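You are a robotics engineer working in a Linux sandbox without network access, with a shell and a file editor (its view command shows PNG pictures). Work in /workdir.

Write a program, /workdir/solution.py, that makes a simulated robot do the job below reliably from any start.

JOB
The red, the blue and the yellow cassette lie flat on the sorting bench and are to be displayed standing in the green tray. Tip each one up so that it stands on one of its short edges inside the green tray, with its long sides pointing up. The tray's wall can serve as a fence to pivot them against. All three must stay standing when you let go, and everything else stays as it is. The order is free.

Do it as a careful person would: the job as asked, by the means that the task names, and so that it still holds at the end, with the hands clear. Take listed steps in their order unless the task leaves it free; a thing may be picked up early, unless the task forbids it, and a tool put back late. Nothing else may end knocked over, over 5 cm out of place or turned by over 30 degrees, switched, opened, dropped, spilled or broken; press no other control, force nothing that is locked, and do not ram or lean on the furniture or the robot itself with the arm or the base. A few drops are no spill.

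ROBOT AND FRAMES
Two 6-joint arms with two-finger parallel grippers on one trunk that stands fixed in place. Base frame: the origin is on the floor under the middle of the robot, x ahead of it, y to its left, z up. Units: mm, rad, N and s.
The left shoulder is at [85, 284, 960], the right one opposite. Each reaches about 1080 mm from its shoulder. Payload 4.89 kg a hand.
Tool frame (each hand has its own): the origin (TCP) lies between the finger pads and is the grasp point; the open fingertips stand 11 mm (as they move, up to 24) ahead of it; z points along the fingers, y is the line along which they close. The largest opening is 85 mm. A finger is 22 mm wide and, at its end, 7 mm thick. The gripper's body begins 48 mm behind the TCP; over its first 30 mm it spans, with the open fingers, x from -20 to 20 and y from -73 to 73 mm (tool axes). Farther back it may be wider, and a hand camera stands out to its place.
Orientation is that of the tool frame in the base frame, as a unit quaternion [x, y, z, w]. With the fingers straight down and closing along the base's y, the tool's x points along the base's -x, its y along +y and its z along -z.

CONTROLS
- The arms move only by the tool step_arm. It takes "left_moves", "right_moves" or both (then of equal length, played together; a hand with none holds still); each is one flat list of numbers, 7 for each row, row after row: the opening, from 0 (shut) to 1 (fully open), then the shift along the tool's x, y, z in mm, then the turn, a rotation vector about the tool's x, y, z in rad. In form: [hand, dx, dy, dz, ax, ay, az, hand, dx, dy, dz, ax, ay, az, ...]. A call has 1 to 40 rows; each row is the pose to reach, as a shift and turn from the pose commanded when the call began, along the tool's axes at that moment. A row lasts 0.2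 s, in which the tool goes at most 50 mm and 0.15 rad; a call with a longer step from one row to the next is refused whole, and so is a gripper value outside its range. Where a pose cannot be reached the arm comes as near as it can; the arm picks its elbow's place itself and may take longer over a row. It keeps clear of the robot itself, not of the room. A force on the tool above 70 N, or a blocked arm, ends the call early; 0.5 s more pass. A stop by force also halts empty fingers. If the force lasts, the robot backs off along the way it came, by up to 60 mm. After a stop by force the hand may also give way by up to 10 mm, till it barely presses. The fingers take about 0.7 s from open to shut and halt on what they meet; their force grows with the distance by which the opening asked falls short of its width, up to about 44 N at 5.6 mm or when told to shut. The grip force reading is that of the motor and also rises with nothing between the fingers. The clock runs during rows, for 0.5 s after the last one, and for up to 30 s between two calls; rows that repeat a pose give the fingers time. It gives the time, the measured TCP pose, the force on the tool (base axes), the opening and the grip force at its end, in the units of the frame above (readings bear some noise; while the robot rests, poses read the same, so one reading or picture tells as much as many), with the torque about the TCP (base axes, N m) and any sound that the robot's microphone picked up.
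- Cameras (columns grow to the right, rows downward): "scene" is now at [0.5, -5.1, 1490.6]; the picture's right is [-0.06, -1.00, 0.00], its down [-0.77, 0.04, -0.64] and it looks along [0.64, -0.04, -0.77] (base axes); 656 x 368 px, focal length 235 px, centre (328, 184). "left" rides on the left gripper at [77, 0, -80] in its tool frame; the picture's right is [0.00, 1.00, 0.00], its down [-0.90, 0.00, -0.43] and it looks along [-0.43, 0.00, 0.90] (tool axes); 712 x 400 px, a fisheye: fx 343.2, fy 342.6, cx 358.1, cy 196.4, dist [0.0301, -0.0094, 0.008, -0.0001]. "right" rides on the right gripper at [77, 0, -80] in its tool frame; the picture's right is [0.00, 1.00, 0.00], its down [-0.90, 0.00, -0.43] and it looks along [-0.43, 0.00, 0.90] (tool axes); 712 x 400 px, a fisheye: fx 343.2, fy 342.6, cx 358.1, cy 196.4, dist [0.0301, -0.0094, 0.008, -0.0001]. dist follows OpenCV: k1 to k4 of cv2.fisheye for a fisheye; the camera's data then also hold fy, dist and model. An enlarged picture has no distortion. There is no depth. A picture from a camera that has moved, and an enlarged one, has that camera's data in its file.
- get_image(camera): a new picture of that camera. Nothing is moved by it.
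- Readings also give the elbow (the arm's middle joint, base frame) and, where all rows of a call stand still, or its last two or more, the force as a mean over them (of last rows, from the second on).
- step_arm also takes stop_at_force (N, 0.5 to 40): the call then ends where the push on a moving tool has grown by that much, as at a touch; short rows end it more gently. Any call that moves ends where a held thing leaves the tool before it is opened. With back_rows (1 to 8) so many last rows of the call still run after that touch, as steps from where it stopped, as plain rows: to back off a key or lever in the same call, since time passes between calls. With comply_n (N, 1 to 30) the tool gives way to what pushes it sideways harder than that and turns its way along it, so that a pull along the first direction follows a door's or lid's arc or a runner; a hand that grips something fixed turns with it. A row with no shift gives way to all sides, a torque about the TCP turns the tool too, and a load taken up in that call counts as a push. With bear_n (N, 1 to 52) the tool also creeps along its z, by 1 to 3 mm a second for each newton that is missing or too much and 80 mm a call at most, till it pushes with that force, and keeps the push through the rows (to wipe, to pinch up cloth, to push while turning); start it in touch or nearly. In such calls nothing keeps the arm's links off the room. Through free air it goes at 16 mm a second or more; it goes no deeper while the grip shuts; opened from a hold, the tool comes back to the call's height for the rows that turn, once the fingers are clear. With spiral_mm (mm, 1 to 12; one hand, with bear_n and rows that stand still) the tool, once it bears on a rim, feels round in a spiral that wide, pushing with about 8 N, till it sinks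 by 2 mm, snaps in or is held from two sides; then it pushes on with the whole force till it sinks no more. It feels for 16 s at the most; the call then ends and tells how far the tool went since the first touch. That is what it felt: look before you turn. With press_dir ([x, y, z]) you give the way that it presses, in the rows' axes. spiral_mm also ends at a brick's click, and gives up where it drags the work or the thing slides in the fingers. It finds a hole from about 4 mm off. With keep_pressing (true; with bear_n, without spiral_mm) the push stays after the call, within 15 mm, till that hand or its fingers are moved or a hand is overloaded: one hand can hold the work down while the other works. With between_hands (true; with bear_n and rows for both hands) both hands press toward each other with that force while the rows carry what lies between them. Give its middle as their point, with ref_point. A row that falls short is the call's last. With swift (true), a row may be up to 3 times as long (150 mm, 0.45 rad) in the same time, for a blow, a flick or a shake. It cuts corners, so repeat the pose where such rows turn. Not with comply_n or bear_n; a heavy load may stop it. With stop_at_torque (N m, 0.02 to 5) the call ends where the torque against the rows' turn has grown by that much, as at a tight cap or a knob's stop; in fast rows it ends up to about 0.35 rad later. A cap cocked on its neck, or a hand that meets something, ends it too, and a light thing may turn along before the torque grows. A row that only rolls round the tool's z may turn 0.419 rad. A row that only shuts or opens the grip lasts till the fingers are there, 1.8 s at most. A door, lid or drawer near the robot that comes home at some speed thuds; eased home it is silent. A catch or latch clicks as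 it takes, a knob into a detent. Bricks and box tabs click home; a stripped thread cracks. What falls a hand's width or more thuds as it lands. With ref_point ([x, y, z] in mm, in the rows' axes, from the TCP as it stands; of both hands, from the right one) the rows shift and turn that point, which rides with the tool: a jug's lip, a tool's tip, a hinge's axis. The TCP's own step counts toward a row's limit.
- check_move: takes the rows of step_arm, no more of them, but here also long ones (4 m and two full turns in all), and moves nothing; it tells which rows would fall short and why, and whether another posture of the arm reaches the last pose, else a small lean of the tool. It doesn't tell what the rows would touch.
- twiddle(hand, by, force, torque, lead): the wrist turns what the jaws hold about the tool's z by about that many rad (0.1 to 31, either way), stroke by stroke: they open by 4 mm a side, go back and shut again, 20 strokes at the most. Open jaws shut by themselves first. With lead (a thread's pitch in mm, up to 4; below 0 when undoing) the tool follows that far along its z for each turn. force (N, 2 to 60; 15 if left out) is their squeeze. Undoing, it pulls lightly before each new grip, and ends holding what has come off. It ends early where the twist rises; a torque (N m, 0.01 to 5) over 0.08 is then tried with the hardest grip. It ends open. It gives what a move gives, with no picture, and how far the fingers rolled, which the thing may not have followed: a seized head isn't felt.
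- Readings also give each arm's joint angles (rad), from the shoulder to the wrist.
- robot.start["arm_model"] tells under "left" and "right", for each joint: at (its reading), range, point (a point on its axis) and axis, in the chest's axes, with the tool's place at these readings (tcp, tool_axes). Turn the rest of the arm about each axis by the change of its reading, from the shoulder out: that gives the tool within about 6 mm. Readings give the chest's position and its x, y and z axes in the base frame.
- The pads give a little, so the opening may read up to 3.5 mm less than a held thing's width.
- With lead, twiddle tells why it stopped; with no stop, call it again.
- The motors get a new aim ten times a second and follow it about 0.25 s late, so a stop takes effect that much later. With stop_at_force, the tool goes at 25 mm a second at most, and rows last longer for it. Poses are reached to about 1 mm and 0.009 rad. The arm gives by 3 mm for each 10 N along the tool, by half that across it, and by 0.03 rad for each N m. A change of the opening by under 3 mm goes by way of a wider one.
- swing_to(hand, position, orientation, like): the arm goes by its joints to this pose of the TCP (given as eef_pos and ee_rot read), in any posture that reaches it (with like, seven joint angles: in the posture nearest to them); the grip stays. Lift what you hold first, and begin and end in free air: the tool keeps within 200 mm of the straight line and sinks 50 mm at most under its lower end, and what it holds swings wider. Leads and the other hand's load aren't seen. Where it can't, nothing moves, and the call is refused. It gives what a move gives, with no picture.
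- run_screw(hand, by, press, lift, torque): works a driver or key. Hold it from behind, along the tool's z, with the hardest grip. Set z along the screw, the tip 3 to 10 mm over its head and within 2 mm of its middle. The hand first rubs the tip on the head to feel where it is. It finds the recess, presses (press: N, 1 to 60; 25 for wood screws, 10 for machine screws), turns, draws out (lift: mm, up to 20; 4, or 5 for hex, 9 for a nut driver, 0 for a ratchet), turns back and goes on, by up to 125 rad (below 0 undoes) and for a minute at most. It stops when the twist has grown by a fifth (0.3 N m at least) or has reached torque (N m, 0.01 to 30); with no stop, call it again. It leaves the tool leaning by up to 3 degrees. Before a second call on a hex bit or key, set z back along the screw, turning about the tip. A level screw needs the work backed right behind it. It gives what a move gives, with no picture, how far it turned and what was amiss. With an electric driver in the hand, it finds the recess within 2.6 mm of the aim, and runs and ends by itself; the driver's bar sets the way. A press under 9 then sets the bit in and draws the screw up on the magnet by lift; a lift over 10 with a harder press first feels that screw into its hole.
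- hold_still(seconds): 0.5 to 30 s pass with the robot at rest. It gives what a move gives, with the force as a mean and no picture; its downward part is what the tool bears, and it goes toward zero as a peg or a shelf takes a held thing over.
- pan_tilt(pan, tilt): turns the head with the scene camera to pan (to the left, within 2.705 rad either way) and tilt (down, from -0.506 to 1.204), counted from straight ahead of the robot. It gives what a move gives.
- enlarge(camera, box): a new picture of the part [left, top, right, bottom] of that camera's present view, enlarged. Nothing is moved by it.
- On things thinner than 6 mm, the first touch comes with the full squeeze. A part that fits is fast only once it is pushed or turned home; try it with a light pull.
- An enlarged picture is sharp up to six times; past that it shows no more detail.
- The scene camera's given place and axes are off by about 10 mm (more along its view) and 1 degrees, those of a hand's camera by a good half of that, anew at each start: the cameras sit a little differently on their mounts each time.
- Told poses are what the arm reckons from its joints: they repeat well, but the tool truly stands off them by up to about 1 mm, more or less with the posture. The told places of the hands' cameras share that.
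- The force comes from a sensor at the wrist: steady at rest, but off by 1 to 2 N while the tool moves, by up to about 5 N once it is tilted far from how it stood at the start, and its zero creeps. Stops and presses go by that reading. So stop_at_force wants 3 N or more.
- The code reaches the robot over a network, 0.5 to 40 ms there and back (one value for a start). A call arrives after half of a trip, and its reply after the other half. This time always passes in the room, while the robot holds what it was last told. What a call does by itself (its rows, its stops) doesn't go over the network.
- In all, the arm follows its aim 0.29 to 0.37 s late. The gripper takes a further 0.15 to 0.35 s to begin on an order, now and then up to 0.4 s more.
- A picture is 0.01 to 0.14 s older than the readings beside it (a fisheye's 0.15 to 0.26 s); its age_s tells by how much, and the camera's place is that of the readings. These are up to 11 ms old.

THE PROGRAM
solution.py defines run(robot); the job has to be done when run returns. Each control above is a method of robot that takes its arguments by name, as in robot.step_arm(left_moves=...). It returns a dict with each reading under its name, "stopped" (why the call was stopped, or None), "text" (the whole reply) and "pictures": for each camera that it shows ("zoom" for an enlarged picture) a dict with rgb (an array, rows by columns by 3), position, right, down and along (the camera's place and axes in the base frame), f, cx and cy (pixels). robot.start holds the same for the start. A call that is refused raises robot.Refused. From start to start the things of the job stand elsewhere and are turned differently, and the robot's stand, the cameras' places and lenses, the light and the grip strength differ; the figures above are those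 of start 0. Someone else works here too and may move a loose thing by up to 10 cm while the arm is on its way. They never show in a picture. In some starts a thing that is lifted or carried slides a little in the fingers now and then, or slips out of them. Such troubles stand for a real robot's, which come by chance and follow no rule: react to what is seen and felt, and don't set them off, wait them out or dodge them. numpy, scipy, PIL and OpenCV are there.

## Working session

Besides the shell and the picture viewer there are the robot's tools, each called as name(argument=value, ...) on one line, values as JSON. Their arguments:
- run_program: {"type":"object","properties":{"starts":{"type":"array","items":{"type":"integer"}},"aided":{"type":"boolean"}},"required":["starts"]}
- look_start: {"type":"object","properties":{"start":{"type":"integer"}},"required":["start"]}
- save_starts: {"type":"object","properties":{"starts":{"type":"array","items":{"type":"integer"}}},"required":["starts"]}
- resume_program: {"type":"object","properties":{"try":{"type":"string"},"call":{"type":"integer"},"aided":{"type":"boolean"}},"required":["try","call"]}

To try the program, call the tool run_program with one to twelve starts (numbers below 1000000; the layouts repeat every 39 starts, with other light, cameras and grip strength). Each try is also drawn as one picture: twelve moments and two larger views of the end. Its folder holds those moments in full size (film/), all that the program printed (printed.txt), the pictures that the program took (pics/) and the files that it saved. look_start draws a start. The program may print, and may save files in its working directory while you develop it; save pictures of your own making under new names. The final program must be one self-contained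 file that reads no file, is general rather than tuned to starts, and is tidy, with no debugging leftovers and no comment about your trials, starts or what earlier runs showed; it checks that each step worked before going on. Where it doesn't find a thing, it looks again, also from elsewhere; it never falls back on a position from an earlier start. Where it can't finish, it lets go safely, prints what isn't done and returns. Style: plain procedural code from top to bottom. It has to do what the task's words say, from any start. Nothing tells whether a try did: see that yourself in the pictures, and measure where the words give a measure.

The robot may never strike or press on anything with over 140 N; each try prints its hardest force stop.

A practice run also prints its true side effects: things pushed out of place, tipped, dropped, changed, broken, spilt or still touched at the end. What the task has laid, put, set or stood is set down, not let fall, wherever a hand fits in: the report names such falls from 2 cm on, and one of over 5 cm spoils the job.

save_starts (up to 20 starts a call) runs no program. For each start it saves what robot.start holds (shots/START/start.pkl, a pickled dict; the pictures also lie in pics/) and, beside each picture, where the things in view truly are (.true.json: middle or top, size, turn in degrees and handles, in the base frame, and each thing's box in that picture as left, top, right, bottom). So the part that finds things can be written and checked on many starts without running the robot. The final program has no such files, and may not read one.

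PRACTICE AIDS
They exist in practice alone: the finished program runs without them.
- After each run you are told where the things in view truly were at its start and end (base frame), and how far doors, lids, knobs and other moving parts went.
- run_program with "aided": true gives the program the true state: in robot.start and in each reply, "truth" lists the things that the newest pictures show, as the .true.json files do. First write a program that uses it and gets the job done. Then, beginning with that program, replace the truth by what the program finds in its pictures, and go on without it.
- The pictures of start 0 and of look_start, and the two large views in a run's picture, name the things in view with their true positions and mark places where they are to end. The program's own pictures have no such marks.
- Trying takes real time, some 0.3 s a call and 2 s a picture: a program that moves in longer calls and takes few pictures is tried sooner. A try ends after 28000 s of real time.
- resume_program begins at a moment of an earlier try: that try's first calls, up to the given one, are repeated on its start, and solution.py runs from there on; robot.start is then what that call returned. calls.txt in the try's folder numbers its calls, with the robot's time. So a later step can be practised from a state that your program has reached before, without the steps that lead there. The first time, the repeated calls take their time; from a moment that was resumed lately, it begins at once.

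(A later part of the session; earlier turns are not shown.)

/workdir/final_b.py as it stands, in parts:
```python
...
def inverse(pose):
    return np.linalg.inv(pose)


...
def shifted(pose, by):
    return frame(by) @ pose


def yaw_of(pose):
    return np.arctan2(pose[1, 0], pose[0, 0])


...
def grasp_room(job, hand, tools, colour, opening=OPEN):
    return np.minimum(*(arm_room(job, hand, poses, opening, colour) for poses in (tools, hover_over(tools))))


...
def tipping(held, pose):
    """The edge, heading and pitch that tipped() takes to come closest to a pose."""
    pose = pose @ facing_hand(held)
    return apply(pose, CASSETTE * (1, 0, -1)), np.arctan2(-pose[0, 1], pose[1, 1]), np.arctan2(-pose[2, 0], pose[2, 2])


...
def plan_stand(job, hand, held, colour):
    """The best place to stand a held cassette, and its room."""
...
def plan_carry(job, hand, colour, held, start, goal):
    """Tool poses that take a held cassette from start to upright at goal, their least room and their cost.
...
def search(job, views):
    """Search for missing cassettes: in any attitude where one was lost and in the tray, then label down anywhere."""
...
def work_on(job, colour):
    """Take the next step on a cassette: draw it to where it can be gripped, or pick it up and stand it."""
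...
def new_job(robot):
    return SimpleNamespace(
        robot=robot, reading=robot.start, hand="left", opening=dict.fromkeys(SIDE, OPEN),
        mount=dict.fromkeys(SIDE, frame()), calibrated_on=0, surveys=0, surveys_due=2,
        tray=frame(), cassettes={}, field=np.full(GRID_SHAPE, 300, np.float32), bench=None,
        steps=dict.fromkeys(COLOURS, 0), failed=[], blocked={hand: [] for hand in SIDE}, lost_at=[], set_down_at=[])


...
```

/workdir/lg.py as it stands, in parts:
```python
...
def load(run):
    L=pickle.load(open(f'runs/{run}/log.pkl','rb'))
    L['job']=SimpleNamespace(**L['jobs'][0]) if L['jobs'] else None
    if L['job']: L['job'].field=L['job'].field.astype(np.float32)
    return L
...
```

```bash
cd /workdir && for r in 027_start55 027_start56 028_start60 028_start61 028_start62; do echo $r; grep -c get_image runs/$r/calls.txt; grep -c step_arm runs/$r/calls.txt; ls runs/$r/pics | grep -c png; tail -1 runs/$r/calls.txt; done; cat src/dev*.py 2>/dev/null | head -150
```

```text
027_start55
75
112
78
292 318.5 s step_arm
027_start56
103
148
106
391 432.8 s step_arm
028_start60
78
123
81
317 371.3 s step_arm
028_start61
75
109
78
286 319.7 s step_arm
028_start62
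169
249
172
657 702.8 s step_arm


# ---- dev logging
import pickle, time, traceback
np.set_printoptions(precision=1, suppress=True, linewidth=200)
_LOG = dict(views=[], jobs=[])
_N = [0]
_LINES = []
_EV = []
def _p(*a): _LINES.append(f"[{_N[0]}] " + " ".join(str(x) for x in a))
def _fmt(x):
    if isinstance(x, np.ndarray) and x.shape == (4, 4):
        return f"<{x[0,3]:.1f},{x[1,3]:.1f},{x[2,3]:.1f} yaw{np.degrees(yaw_of(x)):.0f} xz{np.degrees(np.arcsin(np.clip(x[2,0],-1,1))):.1f} zz{x[2,2]:.2f}>"
    if isinstance(x, np.ndarray): return f"arr{x.shape}"
    if isinstance(x, (tuple, list)): return "(" + ",".join(_fmt(y) for y in x[:6]) + ")"
    if isinstance(x, (float, np.floating)): return f"{x:.1f}"
    if isinstance(x, (SimpleNamespace, dict, type({}.values()))): return ""
    return str(x)
def _wrap(name):
    f = globals()[name]
    def g(*a, **k):
        r = f(*a, **k)
        _p(name, *[_fmt(x) for x in a], "->", _fmt(r))
        if name == "slide": _EV.append(("slide-" if a[3] else "TOPPLE-") + a[1][0])
        if name == "make_room": _EV.append("MADEROOM" if r else "noroom")
        if name == "find_resting": _EV.append("resting%d" % len(r))
        if name == "pick": _EV.append(("pick-" if r is not None else "NOPICK-") + a[1][0])
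        if name == "sight" and not r: _EV.append("UNSEEN-" + a[1][0])
        if name == "tray_moved" and r: _EV.append("traymoved")
        if name == "set_down": _EV.append("set")
        if name == "held_pose" and r is a[3]: _EV.append("noheld")
        if name == "travel" and not r: _EV.append("TRAVELFAIL")
        return r
    globals()[name] = g
for _n in "plan_grasp plan_slide find_near held_pose pick slide bring set_down sight tray_moved approach plan_topple find_resting make_room".split():
    if _n in globals(): _wrap(_n)
_tr = travel
def travel(job, hand, goal):
    r = _tr(job, hand, goal)
    if not r: _EV.append("TRAVELFAIL"); _p("travel failed", hand, _fmt(goal), _fmt(tool_pose(job, hand)))
    return r
_look = look
def look(job, hand):
    v = _look(job, hand)
    _LOG["views"].append({k: x for k, x in v.items() if k not in ("channels", "free")} | dict(opening=job.reading[hand + "_opening"], truth=_LOG.get("truth"), call=_N[0]))
    if not _LOG.get("surveying"):
        _p(f"look #{len(_LOG['views']) - 1}", hand, _fmt(v["tool"]), job.reading[hand + "_opening"], [(t["name"][0], t["centre"], t["yaw"], t.get("tilt")) for t in _LOG.get("truth") or [] if t["name"] in ("cassette", "tray")])
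    return v
_pp = plan_path
def plan_path(job, hand, goal):
    r = _pp(job, hand, goal)
    if r[1] < 3: _p("   tight path", round(r[1], 1), _fmt(goal), "top", r[0][:, 2, 3].max().round())
    return r
_br = bring
def bring(job, colour, hand, held):
    global plan_carry
    keep = plan_carry
    def logged(*a):
        r = keep(*a)
        _p("   carry room %.1f cost %.1f" % r[1:], " ".join(f"{np.degrees(tipping(a[3], w @ a[3])[2]):.0f}/{tipping(a[3], w @ a[3])[0][2] - 800:.0f}" for w in r[0]))
        return r
    plan_carry = logged
    r = _br(job, colour, hand, held)
    plan_carry = keep
    return r
_svv = survey_views
def survey_views(job):
    _LOG["surveying"] = True
    _p("survey from view", len(_LOG["views"]))
    r = _svv(job)
    _LOG["surveying"] = False
    return r
_la = look_around
def look_around(job, spot):
    _LOG["surveying"] = True
    n = len(_LOG["views"])
    r = _la(job, spot)
    _p("ring views", n, len(_LOG["views"]), spot)
    _LOG["surveying"] = False
    return r
_sv = survey
def survey(job):
    _sv(job)
    _EV.append("survey%d" % len(job.cassettes))
    _p("survey", {c: _fmt(p) for c, p in job.cassettes.items()}, _fmt(job.tray), [m[:3, 3] for m in job.mount.values()])
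    _LOG["jobs"].append({k: (x.astype(np.float16) if k == "field" else pickle.loads(pickle.dumps(x))) for k, x in vars(job).items() if k not in ("robot", "reading")})
_gg = grip_is_good
def grip_is_good(job, colour, hand, held):
    global refind
    keep = refind
    def logged(view, guess):
        r = keep(view, guess)
        _EV.append("(%.2f,%.0fmm,%.0fdeg)" % (r[1], gap_between(r[0], guess)[0], np.degrees(gap_between(r[0], guess)[1])))
        return r
    refind = logged
    r = _gg(job, colour, hand, held)
    refind = keep
    return r
class _Robot:
    def __init__(s, r): s.r = r; s.start = r.start; s.Refused = r.Refused
    def __getattr__(s, n):
        def call(**k):
            _N[0] += 1
            r = getattr(s.r, n)(**k)
            if n == "get_image": _LOG["truth"] = r.get("truth")
            if r.get("stopped"):
                h = "left" if "left_moves" in k else "right"
                _p(f"  stop t={r.get('time')}", r["stopped"], r[h + "_eef_pos"], r[h + "_contact_force"], r[h + "_opening"])
                if "left the tool" in r["stopped"]: _EV.append("DROP")
                elif "stop_at_force" not in k: _EV.append("STOP")
            if "sound" in r and r["sound"]: _p("  sound", r["sound"])
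            return r
        return call
_run = run
def run(robot):
    try:
        _run(_Robot(robot))
    except Exception:
        print(traceback.format_exc())
    print(" ".join(_EV))
    open("log.txt", "w").write("\n".join(_LINES) + "\n")
    pickle.dump(_LOG, open("log.pkl", "wb"))
```

View /workdir/runs/028_start62/film.png

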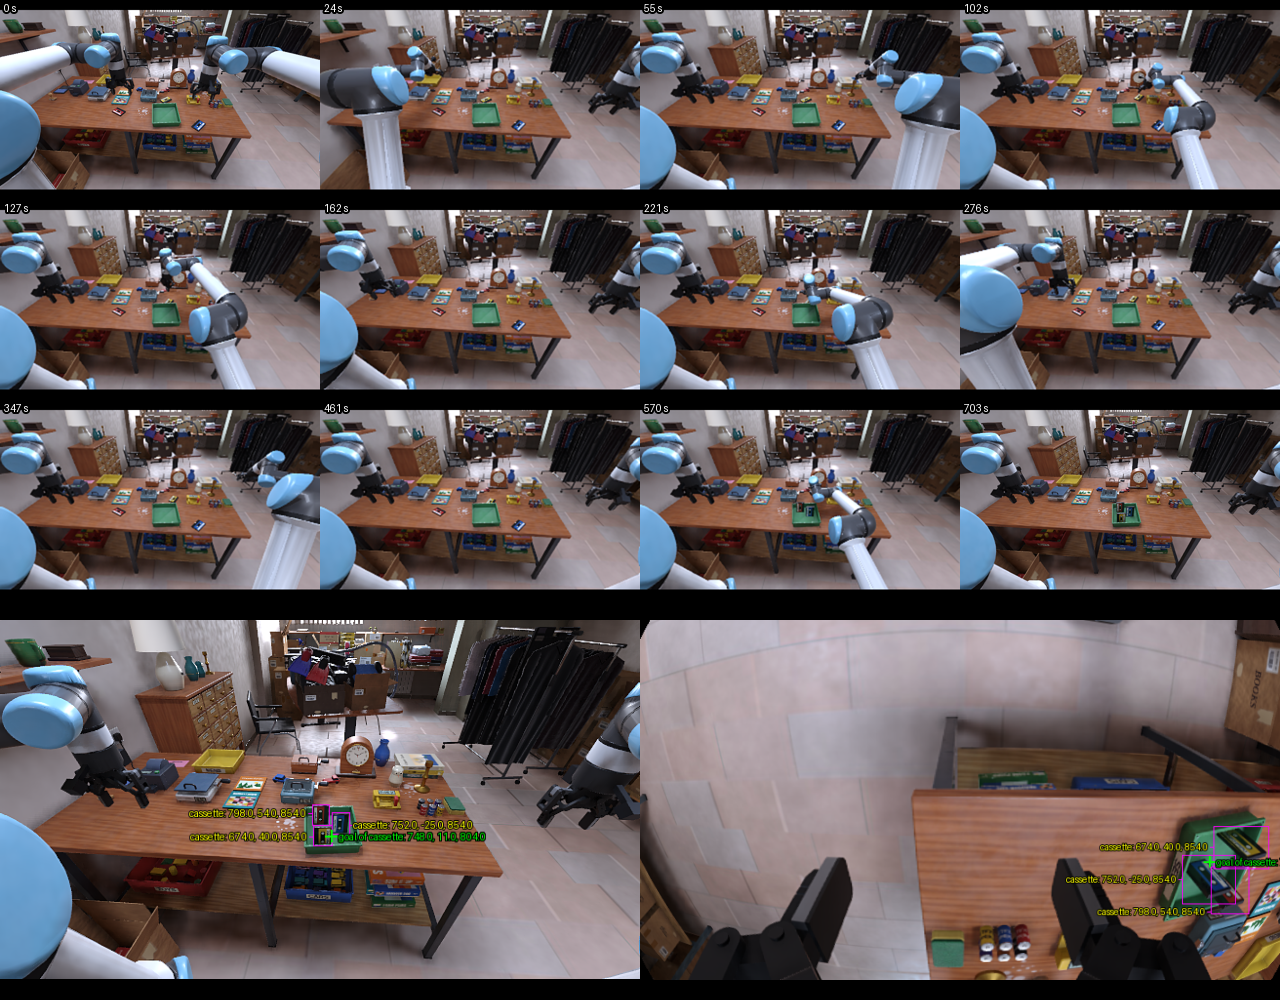

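```bash
cd /workdir && cat > t39.py <<'E'
import glob,json,cv2,numpy as np,sys
def pics(d):
    calls=[l.split() for l in open(d+'/calls.txt')]
    gi=[int(c[0]) for c in calls if c[-1]=='get_image']
    fs=sorted(f for f in glob.glob(d+'/pics/*.png') if '/000_' not in f)
    return calls,dict(zip(gi,fs))
def tool(f):
    j=json.load(open(f[:-3]+'json'))
    R=np.column_stack([j[k] for k in ('right','down','along')]); Rc=np.column_stack([(0,1,0),(-.9036,0,-.4284),(-.4284,0,.9036)])
    T=R@Rc.T; tcp=np.array(j['position'])-T@(77,0,-80)
    return T,tcp
if __name__=='__main__':
    for d in sorted(glob.glob('runs/02[78]_*')):
        calls,P=pics(d)
        print(d)
        for i,c in enumerate(calls):
            # a grip: step_arm, step_arm (no check between), get_image
            if c[-1]=='get_image' and calls[i-1][-1]=='step_arm' and calls[i-2][-1]=='step_arm':
                n=int(c[0]); T,tcp=tool(P[n])
                seq=[]
                for k in range(i+1,min(i+9,len(calls))):
                    if calls[k][-1]=='get_image': break
                    if calls[k][-1]=='step_arm': seq.append(round(float(calls[k][1])-float(calls[k-1][1]),1))
                print('  ',n,c[1],P[n][-12:],tcp.round(1),'lean',np.degrees(np.arcsin(T[2,0])).round(1),'yaw',np.degrees(np.arctan2(T[1,0],T[0,0])).round(),'roll',np.degrees(np.arcsin(T[2,1])).round(1),seq)
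E
python3 t39.py
```

```text
runs/027_start45
   123 131.2 40_right.png [ 958.8 -114.8  821.5] lean 44.8 yaw 51.0 roll -0.1 [5.4, 1.8]
   150 174.0 70_right.png [ 717.8 -438.1  821.4] lean 44.9 yaw 4.0 roll 0.1 [5.4, 3.6]
   179 213.8 203_left.png [696.7 441.5 821.3] lean 44.8 yaw 28.0 roll -0.1 [5.5, 3.6]
runs/027_start50
   101 100.8 115_left.png [876.5 -18.6 820.7] lean 45.0 yaw -61.0 roll -0.2 [5.5, 2.7]
   130 142.2 49_right.png [ 781.4 -160.2  821.8] lean 45.0 yaw -10.0 roll -0.0 [5.5, 3.3]
   159 181.5 182_left.png [775.5 536.2 821. ] lean 44.5 yaw 124.0 roll -0.0 [5.4, 1.0]
runs/027_start54
   101 101.0 116_left.png [933.3  31.9 822.1] lean 24.5 yaw 11.0 roll -0.1 [5.4, 3.7]
   130 139.1 149_left.png [750.7 398.9 821.4] lean 39.9 yaw 21.0 roll 0.2 [5.4, 3.4]
   159 178.1 82_right.png [ 759.3 -118.5  821.6] lean 44.7 yaw 118.0 roll -0.1 [5.4]
runs/027_start55
   101 103.2 116_left.png [919.5 -79.4 822.3] lean 29.6 yaw -75.0 roll 0.1 [2.3, 1.4, 4.5]
   214 226.7 42_right.png [ 886.1 -145.1  821.3] lean 45.2 yaw 83.0 roll -0.4 [5.5, 1.3]
   241 259.3 71_right.png [ 809.5 -311.5  821.5] lean 44.8 yaw 118.0 roll 0.0 [5.5, 1.3]
   270 296.3 303_left.png [704.6 347.2 820.5] lean 44.9 yaw -94.0 roll -0.1 [5.5, 1.5]
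runs/027_start56
   111 122.2 29_right.png [ 951.7 -110.2  822. ] lean 44.9 yaw 63.0 roll 0.1 [3.2, 1.5, 4.5, 3.1]
   212 229.0 40_right.png [882.9 -70.4 821.3] lean 44.4 yaw 91.0 roll 0.1 [2.6, 1.5, 4.5, 2.1]
   313 332.9 48_right.png [871.8 -90.6 822.2] lean 44.8 yaw 85.0 roll -0.2 [5.2]
   340 369.3 377_left.png [795.9 346.8 821.1] lean 45.3 yaw -125.0 roll -0.1 [5.6, 1.9]
   369 408.4 08_right.png [ 753.7 -307.5  821.3] lean 44.6 yaw 79.0 roll -0.1 [5.5, 2.2]
runs/027_start57
   101 105.7 116_left.png [955.4  -8.4 821.8] lean 24.9 yaw 7.0 roll 0.3 [5.4, 1.9]
   144 165.7 165_left.png [791.7 230.3 821.6] lean 44.8 yaw -80.0 roll -0.0 [5.5, 2.5]
   173 204.6 97_right.png [ 768.  -244.7  821.9] lean 45.0 yaw 152.0 roll -0.0 [5.2]
runs/028_start58
   125 139.3 142_left.png [943.3 -66.5 821.9] lean 39.7 yaw 16.0 roll -0.1 [5.4, 4.2]
   152 175.6 172_left.png [810.1 316.1 821.2] lean 44.7 yaw -76.0 roll 0.2 [5.5, 2.3]
   181 213.2 05_right.png [ 741.3 -370.2  821.3] lean 44.9 yaw 96.0 roll 0.2 [5.4, 2.1]
runs/028_start59
   133 155.9 52_right.png [1001.4 -153.5  821.2] lean 44.8 yaw -45.0 roll -0.3 [5.5, 4.3]
   160 191.8 83_right.png [ 729.4 -259.4  821.7] lean 44.9 yaw -179.0 roll -0.3 [4.3]
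   187 228.7 213_left.png [657.4 341.1 820.5] lean 44.6 yaw 41.0 roll 0.2 [5.5, 3.1]
runs/028_start60
   101 102.4 115_left.png [923.9 317.4 821.5] lean 44.8 yaw -68.0 roll 0.1 [5.4, 1.7]
   161 193.2 185_left.png [858.  -87.3 821.7] lean 44.9 yaw -103.0 roll -0.2 [2.8, 1.5, 4.2]
   268 302.1 298_left.png [827.8  -2.3 822. ] lean 30.0 yaw -104.0 roll -0.3 [5.5]
   295 344.9 28_right.png [533.5 -25.  821.1] lean 45.0 yaw 9.0 roll -0.0 [5.5, 4.5]
runs/028_start61
   99 106.7 14_right.png [1027.6  -96.4  821.5] lean 44.9 yaw -20.0 roll -0.2 [1.8, 1.5, 5.3, 2.1]
   202 212.4 28_right.png [1005.5  -81.1  821.5] lean 44.8 yaw -21.0 roll -0.5 [5.5, 4.7]
   231 253.5 260_left.png [815.8 238.4 821.2] lean 24.9 yaw 176.0 roll -0.1 [4.9]
   261 291.6 92_right.png [ 797.2 -275.6  821.6] lean 45.1 yaw 111.0 roll -0.0 [5.5, 2.0]
runs/028_start62
   115 122.9 31_right.png [991.1 -97.1 821.5] lean 39.8 yaw -33.0 roll -0.1 [2.5, 1.4, 5.1, 2.0]
   246 263.4 74_right.png [999.6 -78.2 821.3] lean 45.0 yaw -24.0 roll -0.0 [2.2, 1.4, 5.3, 2.0]
   349 371.3 83_right.png [959.8 -50.3 822.5] lean 24.8 yaw -25.0 roll -0.1 [2.0, 1.5, 5.2, 2.1]
   454 477.2 492_left.png [789.5 423.6 821.1] lean 44.6 yaw -118.0 roll 0.2 [5.4, 1.0]
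   483 516.5 23_right.png [ 645.2 -216.   821.2] lean 45.0 yaw -41.0 roll 0.2 [5.4, 2.7]
   526 570.1 68_right.png [990.3 -96.7 822.9] lean 29.8 yaw -26.0 roll -0.4 [1.8, 1.4, 5.0, 2.0]
   632 676.3 77_right.png [951.5 -79.5 822.7] lean 25.0 yaw -19.0 roll 0.4 [5.4, 3.8]
runs/028_start63
   115 120.5 130_left.png [999.5 -26.9 821.7] lean 39.7 yaw -40.0 roll -0.4 [5.4, 1.5]
   158 179.1 79_right.png [ 794.2 -277.9  821.8] lean 45.2 yaw -21.0 roll -0.2 [5.5, 2.6]
   187 216.4 211_left.png [721.6 367.5 821.4] lean 44.9 yaw -163.0 roll -0.1 [4.4]
```

```bash
cd /workdir && cat > t40.py <<'E'
from t39 import *
ims=[]
for d,gs in (('runs/028_start62',[115,246,349,526,632]),('runs/027_start56',[111,212,313]),('runs/027_start55',[101]),('runs/028_start60',[161]),('runs/028_start61',[99,202])):
    calls,P=pics(d)
    for g in gs:
        im=cv2.imread(P[g])[:,156:556].copy(); cv2.putText(im,d[-7:]+' %d'%g,(5,20),0,.6,(0,255,255),2); ims.append(im)
cv2.imwrite('v/g1.png',np.vstack([np.hstack(ims[i:i+4]) for i in (0,4,8)]))
E
python3 t40.py
```

```text
(no output)
```

View /workdir/v/g1.png

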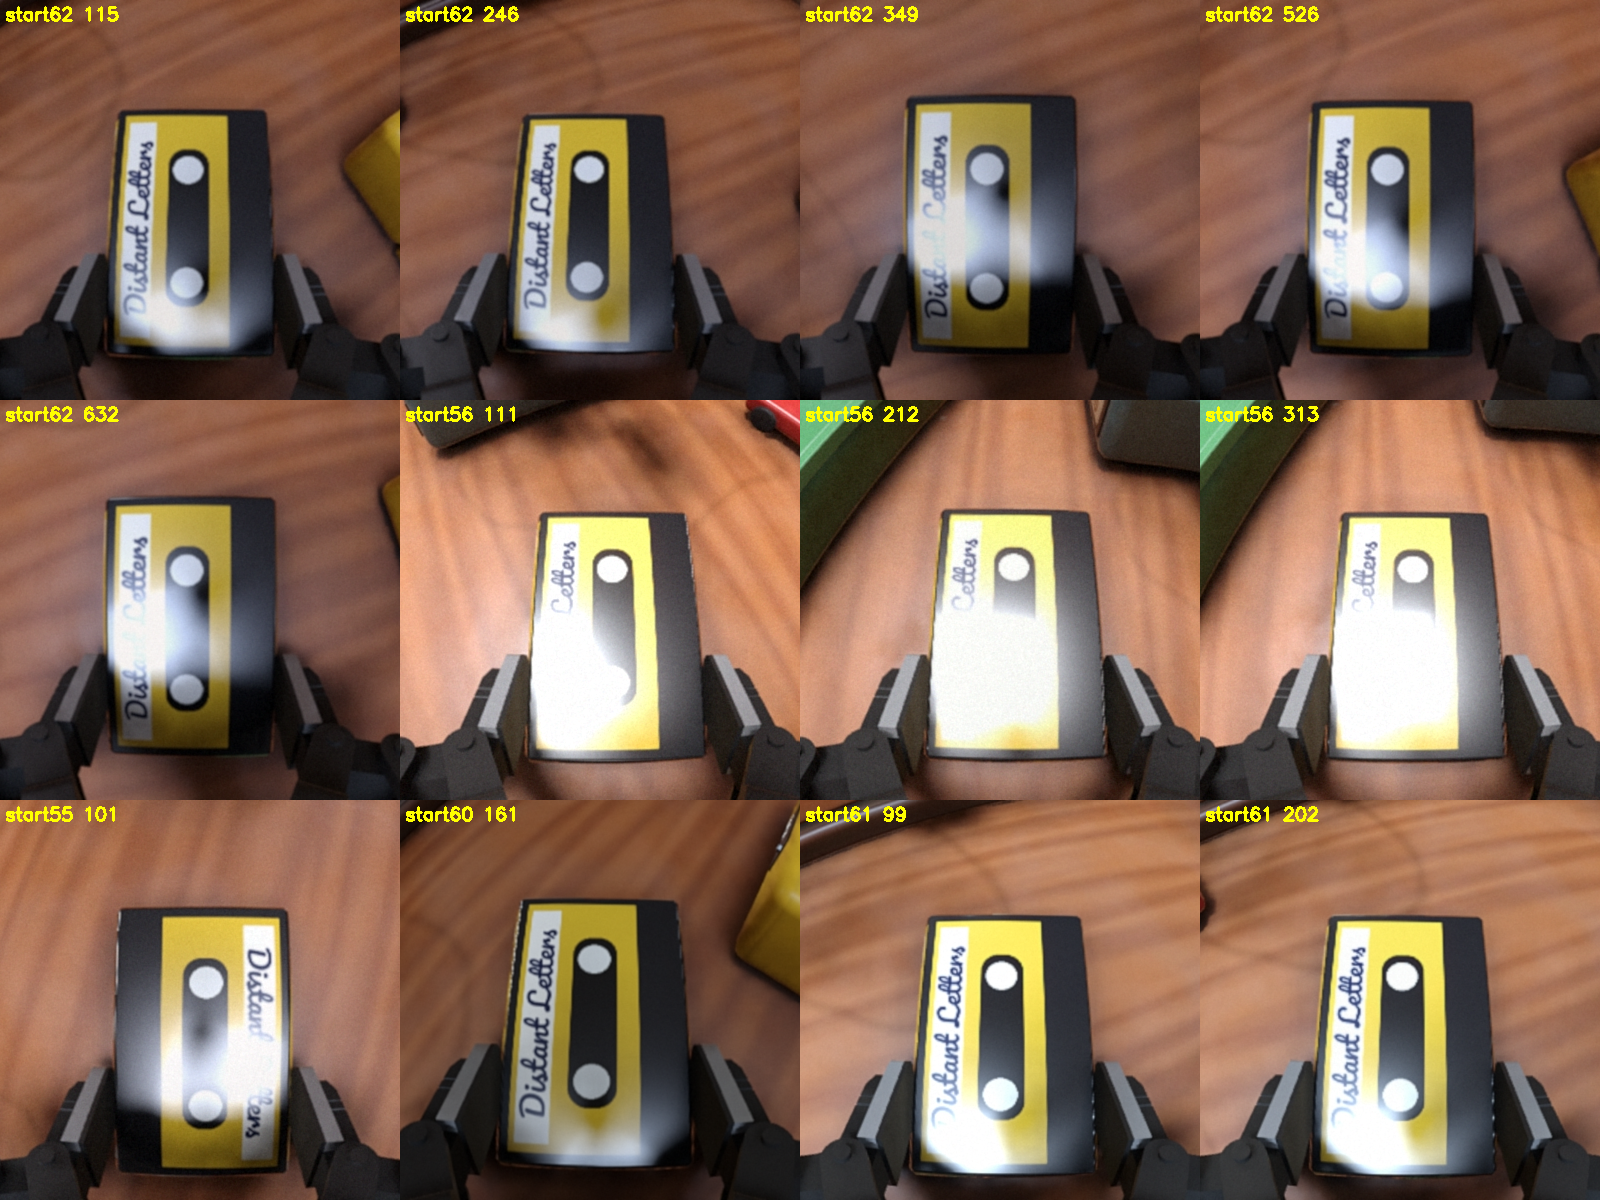

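```bash
cd /workdir && for r in 029_start61 029_start55 029_start62 029_start56; do echo == $r; grep -nE "carry room|left the tool|sound|held_pose|pick " runs/$r/log.txt | cut -c1-330 | head -14; done
```

```text
== 029_start61
9:[99] pick  yellow right <1027.4,-96.2,821.8 yaw-20 xz45.0 zz-0.71> -> <9.4,0.0,32.0 yaw0 xz44.7 zz-0.71>
10:[99]    carry room 13.2 cost 13.9 -0/2 -0/24 15/24 15/24 15/24 30/24 30/24 30/49 30/74 45/74 45/49 60/74 75/74 90/74 90/74 90/74 90/49 90/24 90/24 90/24 90/24 90/49 90/74 90/74 90/74
11:[103]   stop t=119.3 stopped in row 19 (right hand): the held thing left the tool; the commanded pose is now the measured one [863.4, 1.9, 937.1] [0.4, -1.2, -1.0] 0.0
23:[221] pick  yellow right <915.0,-35.4,879.0 yaw-165 xz-45.0 zz-0.71> -> <9.0,-0.0,31.3 yaw0 xz45.1 zz-0.71>
24:[221]    carry room 22.3 cost 0.5 90/2 90/24 90/49 90/74 90/74 90/74
26:[224] held_pose   yellow <9.0,-0.0,31.3 yaw0 xz45.1 zz-0.71> -> <8.7,-0.0,32.2 yaw0 xz46.6 zz-0.69>
31:[229] held_pose   yellow <8.7,-0.0,32.2 yaw0 xz46.6 zz-0.69> -> <8.9,-0.0,30.5 yaw0 xz46.4 zz-0.69>
42:[248] pick  red left <814.6,239.0,822.3 yaw176 xz25.0 zz-0.91> -> <5.0,0.0,20.0 yaw180 xz-25.2 zz-0.90>
43:[248]    carry room 23.0 cost 2.4 0/2 15/2 30/2 45/2 60/2 75/2 90/24 90/49 90/74 90/74 90/74 90/74 90/49 90/49 90/74
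45:[251] held_pose   red <5.0,0.0,20.0 yaw180 xz-25.2 zz-0.90> -> <4.5,0.0,20.1 yaw180 xz-22.5 zz-0.92>
47:[251]    carry room 17.0 cost 1.3 87/76 87/74 87/49 87/24 87/49 90/74 90/74
49:[254] held_pose   red <4.5,0.0,20.1 yaw180 xz-22.5 zz-0.92> -> <4.1,0.0,21.4 yaw180 xz-22.7 zz-0.92>
54:[259] held_pose   red <4.1,0.0,21.4 yaw180 xz-22.7 zz-0.92> -> <4.1,0.0,21.4 yaw180 xz-22.7 zz-0.92>
65:[278] pick  blue right <794.1,-273.9,821.8 yaw111 xz45.0 zz-0.71> -> <8.8,-0.0,31.5 yaw0 xz44.8 zz-0.71>
== 029_start55
9:[101] pick  yellow left <917.4,-79.7,822.4 yaw-75 xz30.0 zz-0.87> -> <11.8,0.0,25.5 yaw180 xz-30.2 zz-0.86>
10:[101]    carry room 13.9 cost 17.0 -0/2 15/24 15/49 15/49 15/74 30/74 30/74 45/74 60/74 75/74 90/74 90/74 90/74
11:[103]   stop t=111.8 stopped in row 8 (left hand): the held thing left the tool; the commanded pose is now the measured one [863.3, -3.8, 897.1] [1.1, 0.6, -0.8] 0.0
21:[202] pick  yellow right <899.8,-72.2,822.3 yaw-63 xz25.0 zz-0.91> -> <12.8,0.0,23.5 yaw180 xz-24.9 zz-0.91>
22:[202]    carry room 21.8 cost 3.4 0/2 15/2 30/24 45/24 60/24 75/24 75/24 90/24 90/24 90/49 90/74 90/74 90/74 90/74 90/74 90/74 90/74
24:[207] held_pose   yellow <12.8,0.0,23.5 yaw180 xz-24.9 zz-0.91> -> <23.7,0.0,30.7 yaw180 xz-24.8 zz-0.91>
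29:[212] held_pose   yellow <23.7,0.0,30.7 yaw180 xz-24.8 zz-0.91> -> <23.5,0.0,31.6 yaw180 xz-22.3 zz-0.92>
32:[217] held_pose   yellow <23.5,0.0,31.6 yaw180 xz-22.3 zz-0.92> -> <23.3,0.0,31.4 yaw180 xz-22.3 zz-0.92>
43:[234] pick  blue right <808.2,-312.0,821.8 yaw117 xz45.0 zz-0.71> -> <9.9,0.0,31.7 yaw0 xz45.0 zz-0.71>
44:[234]    carry room 23.0 cost 2.4 -0/2 15/2 30/2 45/2 60/2 75/2 90/24 90/24 90/24 90/24 90/49 90/74 90/74 90/74 90/74
46:[239] held_pose   blue <9.9,0.0,31.7 yaw0 xz45.0 zz-0.71> -> <9.4,0.0,33.8 yaw0 xz46.3 zz-0.69>
51:[244] held_pose   blue <9.4,0.0,33.8 yaw0 xz46.3 zz-0.69> -> <9.7,0.0,34.0 yaw0 xz46.0 zz-0.69>
62:[263] pick  red left <703.5,345.4,821.8 yaw-95 xz45.0 zz-0.71> -> <9.5,-0.0,31.4 yaw0 xz44.8 zz-0.71>
63:[263]    carry room 22.6 cost 2.4 -0/2 15/2 30/2 45/2 60/2 75/2 90/24 90/24 90/24 90/49 90/74 90/74 90/74 90/74
== 029_start62
10:[99]   stop t=110.9 stopped in row 7 (right hand): the held thing left the tool; the commanded pose is now the measured one [1009.5, -121.6, 831.3] [0.1, -1.1, 0.3] 70.6
21:[115] pick  yellow right <990.5,-97.8,822.2 yaw-34 xz40.0 zz-0.77> -> <10.8,0.0,29.5 yaw0 xz40.1 zz-0.77>
22:[115]    carry room 17.4 cost 13.1 -0/2 -0/24 15/24 15/49 15/49 30/49 30/74 30/74 30/74 45/74 60/49 75/74 90/74 90/74 90/49 90/74
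24:[120] held_pose   yellow <10.8,0.0,29.5 yaw0 xz40.1 zz-0.77> -> <10.4,0.0,33.6 yaw0 xz47.6 zz-0.67>
29:[125] held_pose   yellow <10.4,0.0,33.6 yaw0 xz47.6 zz-0.67> -> <10.3,0.0,33.9 yaw0 xz46.9 zz-0.68>
39:[136] pick  red left <787.0,422.2,821.8 yaw-118 xz45.0 zz-0.71> -> None
45:[139] pick  red left <793.7,480.6,821.8 yaw-117 xz45.0 zz-0.71> -> None
52:[150] pick  red left <795.7,501.2,821.8 yaw-117 xz45.0 zz-0.71> -> <9.1,-0.0,32.4 yaw180 xz-44.9 zz-0.71>
53:[150]    carry room 11.0 cost 3.3 -0/2 15/2 30/2 45/2 60/2 75/2 90/24 90/24 90/24 90/24 90/24 90/24 90/24 90/49 90/74 90/74 90/74 90/74 90/74 90/74
55:[155] held_pose   red <9.1,-0.0,32.4 yaw180 xz-44.9 zz-0.71> -> <9.4,-0.0,34.6 yaw180 xz-44.4 zz-0.71>
60:[160] held_pose   red <9.4,-0.0,34.6 yaw180 xz-44.4 zz-0.71> -> <14.9,-0.0,39.3 yaw180 xz-42.6 zz-0.74>
71:[179] pick  blue right <647.0,-219.5,821.8 yaw-41 xz45.0 zz-0.71> -> <9.6,-0.0,31.7 yaw180 xz-45.2 zz-0.70>
72:[179]    carry room 23.0 cost 3.2 -0/2 15/2 30/2 45/2 60/2 75/2 90/24 90/24 90/24 90/24 90/24 90/24 90/49 90/74 90/74 90/74 90/49 90/49 90/74
74:[184] held_pose   blue <9.6,-0.0,31.7 yaw180 xz-45.2 zz-0.70> -> <11.8,0.0,36.4 yaw180 xz-35.7 zz-0.81>
== 029_start56
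20:[111] pick  yellow right <981.2,-153.1,822.3 yaw69 xz25.0 zz-0.91> -> <12.8,-0.0,23.7 yaw0 xz24.7 zz-0.91>
21:[111]    carry room 18.1 cost 13.0 -0/2 -0/24 -0/24 -0/24 15/24 15/49 15/74 30/74 30/74 45/49 60/24 75/24 90/49 90/74
23:[116] held_pose   yellow <12.8,-0.0,23.7 yaw0 xz24.7 zz-0.91> -> <13.6,-0.0,28.7 yaw0 xz28.3 zz-0.88>
28:[121] held_pose   yellow <13.6,-0.0,28.7 yaw0 xz28.3 zz-0.88> -> <13.8,-0.0,28.6 yaw0 xz28.8 zz-0.88>
39:[140] pick  red left <795.4,345.6,821.8 yaw-125 xz45.0 zz-0.71> -> <9.2,-0.0,31.6 yaw180 xz-44.8 zz-0.71>
40:[140]    carry room 23.0 cost 2.7 -0/2 15/2 30/2 45/2 60/2 75/2 90/24 90/24 90/24 90/49 90/74 90/74 90/74 90/49 90/49 90/74
42:[145] held_pose   red <9.2,-0.0,31.6 yaw180 xz-44.8 zz-0.71> -> <10.8,-0.0,32.2 yaw180 xz-44.3 zz-0.72>
47:[150] held_pose   red <10.8,-0.0,32.2 yaw180 xz-44.3 zz-0.72> -> <10.5,-0.0,32.3 yaw180 xz-43.1 zz-0.73>
58:[169] pick  blue right <752.3,-304.9,821.8 yaw79 xz45.0 zz-0.71> -> <9.7,-0.0,31.5 yaw180 xz-44.7 zz-0.71>
59:[169]    carry room 23.0 cost 3.6 -0/2 15/2 30/2 45/2 60/2 75/2 90/24 90/24 90/49 90/74 90/74 90/102 90/132 90/132 90/132 90/102 90/74
61:[174] held_pose   blue <9.7,-0.0,31.5 yaw180 xz-44.7 zz-0.71> -> <12.8,0.0,38.9 yaw180 xz-46.5 zz-0.69>
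66:[179] held_pose   blue <12.8,0.0,38.9 yaw180 xz-46.5 zz-0.69> -> <12.8,0.0,38.9 yaw180 xz-46.5 zz-0.69>
```

```bash
cd /workdir && for r in runs/02[2-6]_*; do [ -f $r/log.txt ] && echo "$r: drops $(grep -c 'left the tool' $r/log.txt)  costs $(grep -oE 'carry room [-0-9.]+ cost [0-9.]+' $r/log.txt | awk '{printf "%s ",$5}')"; done
```

```text
runs/022_start15: drops 1  costs 14.5 1.0 7.7 8.8 
runs/022_start18: drops 0  costs 1.6 2.1 24.3 5.6 3.3 0.6 
runs/022_start28: drops 0  costs 7.5 0.7 0.9 4.6 1.0 
runs/022_start29: drops 0  costs 1.0 5.5 0.7 
runs/022_start33: drops 0  costs 0.6 1.0 1.8 
runs/022_start9: drops 2  costs 8.4 2.5 0.9 0.8 
runs/023_start39: drops 0  costs 9.3 2.9 3.5 
runs/023_start41: drops 0  costs 15.4 2.6 2.8 
runs/023_start73: drops 0  costs 14.1 3.8 3.2 
runs/023_start74: drops 1  costs 10.8 2.6 0.9 2.7 
runs/023_start75: drops 0  costs 13.1 2.3 2.8 
runs/023_start77: drops 1  costs 5.7 3.7 4.3 4.4 
runs/024_start42: drops 0  costs 16.7 2.7 3.2 
runs/024_start43: drops 0  costs 9.4 2.4 2.3 
runs/024_start44: drops 0  costs 4.0 2.7 2.5 
runs/024_start46: drops 0  costs 9.0 2.2 3.3 
runs/024_start47: drops 0  costs 10.3 3.1 3.5 
runs/024_start49: drops 0  costs 7.7 3.2 3.4 
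runs/025_start18: drops 1  costs 3.4 3.2 0.9 14.2 3.0 0.9 
runs/025_start29: drops 0  costs 0.9 9.2 3.3 
runs/025_start34: drops 1  costs 2.8 
runs/025_start35: drops 1  costs 0.6 1.1 2.7 
runs/025_start36: drops 0  costs 3.2 0.6 1.2 
runs/025_start38: drops 0  costs 3.5 2.4 1.9 
runs/026_start1015: drops 0  costs 11.9 2.5 0.1 1.1 3.2 
runs/026_start2042: drops 0  costs 10.2 2.6 2.7 
runs/026_start3090: drops 0  costs 12.6 3.5 3.2 
runs/026_start4146: drops 0  costs 3.9 3.3 3.9 
runs/026_start5160: drops 0  costs 3.9 3.4 2.6 
runs/026_start6214: drops 1  costs 10.6 2.9 3.7 3.0 
```

```bash
cd /workdir && nproc && free -g | head -2 && cat > t41.py <<'E'
import glob,pickle,re,numpy as np
best={}
for d in sorted(glob.glob('runs/0*_start*')):
    try: L=pickle.load(open(d+'/log.pkl','rb'))
    except Exception as e: continue
    if not L.get('jobs'): continue
    j=L['jobs'][0]
    if len(j.get('cassettes',{}))<3 or j.get('bench') is None: continue
    s=int(re.search(r'start(\d+)',d)[1])
    if any(abs(p[2,3]-806)>3 for p in j['cassettes'].values()): continue
    best[s%39]=(d,j)
print(sorted(best), len(best))
pickle.dump(best,open('v/jobs.pkl','wb'))
for k in sorted(best):
    d,j=best[k]; print(k,d,{c:(int(p[0,3]),int(p[1,3]),int(np.degrees(np.arctan2(p[1,0],p[0,0])))) for c,p in j['cassettes'].items()},j['tray'][:2,3].round())
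E
time python3 t41.py
```

```text
2
               total        used        free      shared  buff/cache   available
Mem:               3           0           3           0           0           3
[0, 1, 2, 3, 4, 5, 6, 7, 8, 9, 10, 11, 12, 13, 14, 15, 16, 17, 18, 19, 20, 21, 22, 23, 24, 25, 26, 27, 28, 29, 30, 31, 32, 33, 34, 35, 36, 38] 38
0 runs/023_start39 {'yellow': (902, 25, -83), 'blue': (755, -251, -153), 'red': (730, 489, -68)} [701.  21.]
1 runs/026_start1015 {'yellow': (973, -11, 15), 'red': (653, 265, 165), 'blue': (787, -365, 170)} [750. -43.]
2 runs/023_start41 {'yellow': (954, -41, 7), 'red': (765, 247, 143), 'blue': (815, -425, 103)} [738. -42.]
3 runs/024_start42 {'red': (729, 229, 163), 'blue': (839, -190, 100), 'yellow': (1085, -162, -164)} [732.  20.]
4 runs/024_start43 {'red': (755, 186, -132), 'yellow': (1073, -217, -120), 'blue': (777, -397, 111)} [734. -29.]
5 runs/024_start44 {'yellow': (985, -34, 175), 'blue': (726, -374, -111), 'red': (713, 375, 64)} [704.   8.]
6 runs/019_start6 {'yellow': (992, -37, 84), 'blue': (746, -437, 3), 'red': (725, 459, -152)} [691. -37.]
7 runs/024_start46 {'yellow': (920, -23, -82), 'blue': (759, -211, 179), 'red': (710, 492, 148)} [701.  26.]
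8 runs/024_start47 {'red': (734, 254, -90), 'yellow': (1072, -113, -154), 'blue': (814, -282, -12)} [680.  52.]
9 runs/026_start3090 {'yellow': (1030, -154, -116), 'red': (811, 398, 159), 'blue': (813, -314, -131)} [832. -29.]
10 runs/024_start49 {'yellow': (950, -141, 7), 'red': (766, 471, 144), 'blue': (685, -355, 102)} [ 771. -151.]
11 runs/018_start11 {'yellow': (891, -46, 119), 'blue': (809, -166, 170), 'red': (758, 560, 124)} [692. 249.]
12 runs/026_start5160 {'blue': (658, -144, 101), 'yellow': (823, -149, 142), 'red': (641, 356, -173)} [724. 125.]
13 runs/026_start6214 {'yellow': (956, -48, -163), 'blue': (675, -227, 32), 'red': (638, 366, 98)} [754. 143.]
14 runs/026_start2042 {'yellow': (946, -49, 58), 'blue': (805, -169, -90), 'red': (785, 487, 41)} [723.  60.]
15 runs/022_start15 {'blue': (741, -87, 117), 'yellow': (954, 37, 10), 'red': (777, 411, -159)} [757. 135.]
16 runs/029_start55 {'yellow': (923, -102, 105), 'red': (700, 316, -94), 'blue': (794, -286, 117)} [755.  79.]
17 runs/029_start56 {'yellow': (1039, -154, 77), 'red': (778, 321, 55), 'blue': (757, -276, -100)} [714.  82.]
18 runs/025_start18 {'yellow': (978, -6, 6), 'blue': (741, -230, 151), 'red': (840, 257, 98)} [758.  36.]
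19 runs/019_start19 {'yellow': (1017, -5, -163), 'red': (815, 287, 104), 'blue': (733, -343, 96)} [734.  59.]
20 runs/015_start20 {'red': (683, 361, -139), 'blue': (697, -262, -178), 'yellow': (1097, -202, -74)} [767. -35.]
21 runs/015_start21 {'yellow': (876, -164, -148), 'blue': (558, -22, 8), 'red': (934, 286, 111)} [714. 204.]
22 runs/029_start61 {'blue': (783, -246, 111), 'red': (802, 239, -3), 'yellow': (1054, -106, -19)} [752.  11.]
23 runs/029_start62 {'yellow': (964, 10, -48), 'blue': (668, -238, 138), 'red': (773, 396, 62)} [748.  11.]
24 runs/021_start24 {'yellow': (997, -20, 126), 'red': (693, 354, -163), 'blue': (821, -290, 173)} [784.  11.]
25 runs/019_start25 {'yellow': (1043, -79, 173), 'blue': (865, -284, -178), 'red': (813, 412, -74)} [784.  98.]
26 runs/019_start26 {'yellow': (1020, -178, -6), 'red': (779, 419, -177), 'blue': (841, -391, -115)} [752. -35.]
27 runs/021_start27 {'yellow': (949, -103, 176), 'blue': (749, -196, 65), 'red': (709, 377, -34)} [733.  64.]
28 runs/022_start28 {'yellow': (976, -110, 107), 'red': (699, 292, -178), 'blue': (770, -392, -60)} [804.   7.]
29 runs/025_start29 {'yellow': (814, -176, 135), 'blue': (737, -318, 103), 'red': (783, 378, -67)} [701.  93.]
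30 runs/019_start30 {'blue': (816, -136, 110), 'yellow': (1078, -166, 68), 'red': (674, 396, -80)} [751. 112.]
31 runs/019_start31 {'blue': (653, -307, -146), 'yellow': (1088, -212, -17), 'red': (680, 368, 172)} [721. 116.]
32 runs/019_start32 {'yellow': (1007, 38, -97), 'blue': (790, -321, -52), 'red': (795, 368, 156)} [790.  98.]
33 runs/022_start33 {'yellow': (998, -119, 116), 'red': (792, 328, -97), 'blue': (665, -259, 127)} [727. -42.]
34 runs/025_start34 {'yellow': (1011, -3, 93), 'red': (887, 236, 43), 'blue': (710, -343, 138)} [800.   4.]
35 runs/025_start35 {'yellow': (987, -93, 30), 'blue': (718, -366, -24), 'red': (792, 478, 11)} [789.  59.]
36 runs/025_start36 {'yellow': (1047, -104, -96), 'red': (644, 316, 175), 'blue': (819, -284, -70)} [783.  14.]
38 runs/025_start38 {'blue': (704, -153, 31), 'yellow': (929, 10, -155), 'red': (708, 237, 64)} [699.  55.]
real	0m9.088s
user	0m1.178s
sys	0m4.615s
```

```bash
cd /workdir && cp -r src src_old4 && cat > t42.py <<'E'
import pickle,sys,time,importlib,numpy as np
from types import SimpleNamespace
S=importlib.import_module(sys.argv[1])
best=pickle.load(open('v/jobs.pkl','rb'))
keys=sorted(best)[int(sys.argv[2])::int(sys.argv[3])]
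out={}
def mk(j):
    job=S.new_job(SimpleNamespace(start={}))
    for k in ('tray','cassettes','field','bench'): setattr(job,k,pickle.loads(pickle.dumps(j[k])))
    job.field=job.field.astype(np.float32); job.bench=np.asarray(job.bench,float)
    return job
for k in keys:
    job=mk(best[k][1]); c='yellow'; log=[]; t=time.time()
    def slide(job,colour,hand,opening,stroke,end):
        job.cassettes[colour]=end; log.append('slide%d(%d,%d,%d)'%(opening,end[0,3],end[1,3],np.degrees(S.yaw_of(end))))
    def move(job,colour,hand,tool):
        pose=job.cassettes[colour]; held=S.inverse(tool)@pose
        place,_=S.plan_stand(job,hand,held,colour)
        way,room,cost=S.plan_carry(job,hand,colour,held,pose,S.shifted(place,70*S.UP))
        log.append('%s lean%d yaw%d groom%.0f room%.0f cost%.1f  '%(hand[0],np.degrees(np.arcsin(tool[2,0]))+.5,np.degrees(S.yaw_of(tool)),S.grasp_room(job,hand,tool[None],colour)[0],room,cost)+' '.join('%.0f/%.0f'%(np.degrees(S.tipping(held,w@held)[2]),S.tipping(held,w@held)[0][2]-800) for w in way if S.tipping(held,w@held)[2]<1.1).replace('-0','0'))
        out[k]=(pickle.loads(pickle.dumps(job.cassettes)),hand,tool,cost); job.steps[colour]=99
    S.slide,S.move=slide,move
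    while job.steps[c]<18 and c in job.cassettes: S.work_on(job,c)
    p=best[k][1]['cassettes'][c]
    print(k,'(%d,%d)'%tuple(p[:2,3]),'%.0fs'%(time.time()-t),*log,flush=True)
pickle.dump(out,open('v/plans_%s_%s.pkl'%(sys.argv[1],sys.argv[2]),'wb'))
E
export OMP_NUM_THREADS=1 OPENBLAS_NUM_THREADS=1; (python3 t42.py final_b 0 2 > v/o0.txt 2>&1 &) ; python3 t42.py final_b 1 2 > v/o1.txt 2>&1; sleep 20; cat v/o0.txt v/o1.txt | sort -n | cut -c1-190
```

```text
0 (902,25) 0s r lean45 yaw96 groom13 room11 cost9.2  0/2 15/24 30/24 30/49 45/74 60/74
1 (973,-11) 3s slide70(1023,-86,-14) r lean30 yaw-14 groom25 room13 cost13.4  0/2 0/24 15/24 15/49 15/49 30/49 30/74 30/74 45/49 45/24 60/24
2 (954,-41) 0s l lean25 yaw7 groom19 room17 cost15.4  0/2 0/24 15/49 15/49 15/74 30/74 45/74 60/74
3 (1085,-162) 3s slide20(1085,-212,-164) r lean30 yaw15 groom5 room14 cost23.2  0/2 0/24 0/49 0/74 0/74 0/74 0/74 0/74 0/49 15/24 30/24 30/49 30/74 30/74 30/74 45/74 60/74
4 (1073,-217) 2s slide20(973,-117,-120) r lean30 yaw59 groom23 room23 cost13.5  0/2 0/24 15/24 15/49 30/74 30/74 45/74 60/74
5 (985,-34) 2s slide70(960,-109,145) r lean45 yaw-34 groom30 room24 cost4.0  0/2 15/24 30/24 45/24 45/24 60/24
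6 (992,-37) 2s slide20(942,-62,84) r lean45 yaw84 groom24 room16 cost4.3  0/2 15/24 30/24 45/24 60/24
7 (920,-23) 0s r lean45 yaw97 groom18 room20 cost10.0  0/2 0/24 15/49 30/74 45/74 60/74
8 (1072,-113) 2s slide20(1047,-63,-154) r lean45 yaw25 groom21 room11 cost7.1  0/2 15/24 15/24 15/24 30/24 30/24 30/24 45/24 45/24 45/2 60/24
9 (1030,-154) 4s slide20(1030,-104,-116) r lean40 yaw63 groom11 room17 cost12.8  0/2 0/24 0/49 15/49 15/74 30/74 30/74 45/49 45/24 60/24
10 (950,-141) 1s slide70(1025,-166,-37) r lean45 yaw-37 groom25 room21 cost7.7  0/2 15/24 30/24 30/24 45/49 45/74 60/74
11 (891,-46) 2s l lean45 yaw-60 groom21 room23 cost18.7  0/2 0/24 15/24 30/24 45/24 60/24
12 (823,-149) 1s r lean45 yaw-37 groom30 room23 cost3.9  0/2 15/24 30/24 45/24 60/24
13 (956,-48) 1s l lean35 yaw16 groom10 room9 cost10.7  0/2 0/24 15/24 30/24 30/49 30/74 45/74 45/74 60/49
14 (946,-49) 0s r lean45 yaw58 groom22 room17 cost10.2  0/2 15/24 30/49 30/74 30/74 30/74 45/49 60/49
15 (954,37) 0s l lean25 yaw10 groom17 room14 cost14.1  0/2 15/24 15/49 15/49 30/74 45/74 60/74
16 (923,-102) 1s l lean30 yaw-74 groom20 room14 cost17.0  0/2 15/24 15/49 15/49 15/74 30/74 30/74 45/74 60/74
17 (1039,-154) 1s slide70(964,-79,62) r lean45 yaw62 groom30 room19 cost9.1  0/2 15/24 30/24 30/24 30/49 30/74 45/74 60/49
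18 (978,-6) 0s l lean25 yaw6 groom18 room13 cost12.8  0/2 0/24 15/49 15/49 15/74 15/74 15/49 30/24 45/24 60/24
19 (1017,-5) 1s slide20(967,-55,-163) l lean40 yaw16 groom24 room16 cost9.7  0/2 15/24 15/49 30/49 30/49 45/49 60/74
20 (1097,-202) 1s
21 (876,-164) 2s r lean25 yaw31 groom16 room23 cost20.4  0/2 15/24 30/24 30/24 45/24 60/24
22 (1054,-106) 1s r lean45 yaw-19 groom18 room13 cost13.9  0/2 0/24 15/24 15/24 15/24 30/24 30/24 30/49 30/74 45/74 45/49 60/74
23 (964,10) 2s slide70(1014,-114,-33) r lean45 yaw-33 groom18 room16 cost12.8  0/2 15/24 15/24 15/49 30/49 30/49 30/74 30/74 45/74 45/74 60/49
24 (997,-20) 2s slide70(1022,-45,141) l lean40 yaw-38 groom9 room17 cost14.3  0/2 0/24 0/49 15/49 15/49 15/74 30/74 30/74 45/74 60/49
25 (1043,-79) 2s r lean45 yaw-6 groom30 room22 cost5.4  0/2 15/24 15/24 30/24 30/24 45/24 45/24 60/24
26 (1020,-178) 1s slide20(1020,-128,-6) r lean40 yaw-6 groom26 room18 cost11.3  0/2 15/24 15/24 15/24 30/24 30/49 30/74 45/74 60/49
27 (949,-103) 1s l lean40 yaw-3 groom18 room12 cost12.4  0/2 15/24 15/24 30/49 30/49 30/74 45/74 45/74 60/49 60/24
28 (976,-110) 4s slide70(976,-85,77) r lean35 yaw77 groom4 room11 cost12.3  0/2 0/24 0/49 15/74 15/74 30/74 45/49 60/24
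29 (814,-176) 1s r lean45 yaw-44 groom30 room23 cost2.9  0/2 15/2 30/1 45/2 60/2
30 (1078,-166) 4s slide70(978,-91,53) r lean45 yaw53 groom29 room22 cost4.9  0/2 15/2 30/24 30/24 30/24 45/24 45/24 60/24
31 (1088,-212) 6s slide20(1038,-87,-17) r lean45 yaw-17 groom26 room21 cost4.8  0/2 15/24 15/24 30/24 30/24 45/24 45/24 60/24
32 (1007,38) 4s slide20(957,-36,-97) r lean30 yaw82 groom14 room10 cost12.7  0/2 0/24 0/49 0/74 0/74 0/74 15/74 30/74 45/74 60/49
33 (998,-119) 2s slide70(998,-144,146) r lean45 yaw-33 groom29 room11 cost5.7  0/2 15/24 30/24 30/24 30/24 45/24 60/2
34 (1011,-3) 3s slide70(986,-78,63) r lean25 yaw63 groom18 room21 cost15.6  0/2 0/24 0/49 0/74 0/74 15/74 30/74 45/74 60/74
35 (987,-93) 5s slide20(1037,-43,30) r lean45 yaw30 groom29 room18 cost11.5  0/2 15/24 15/24 30/24 30/49 30/74 45/74 45/74 60/74
36 (1047,-104) 3s slide70(997,-54,-111) r lean30 yaw68 groom14 room7 cost13.5  0/2 0/24 0/49 15/49 15/74 30/74 30/74 45/49 60/24
38 (929,10) 1s l lean25 yaw24 groom25 room22 cost5.5  0/2 0/24 15/49 30/49 45/24 60/24
```

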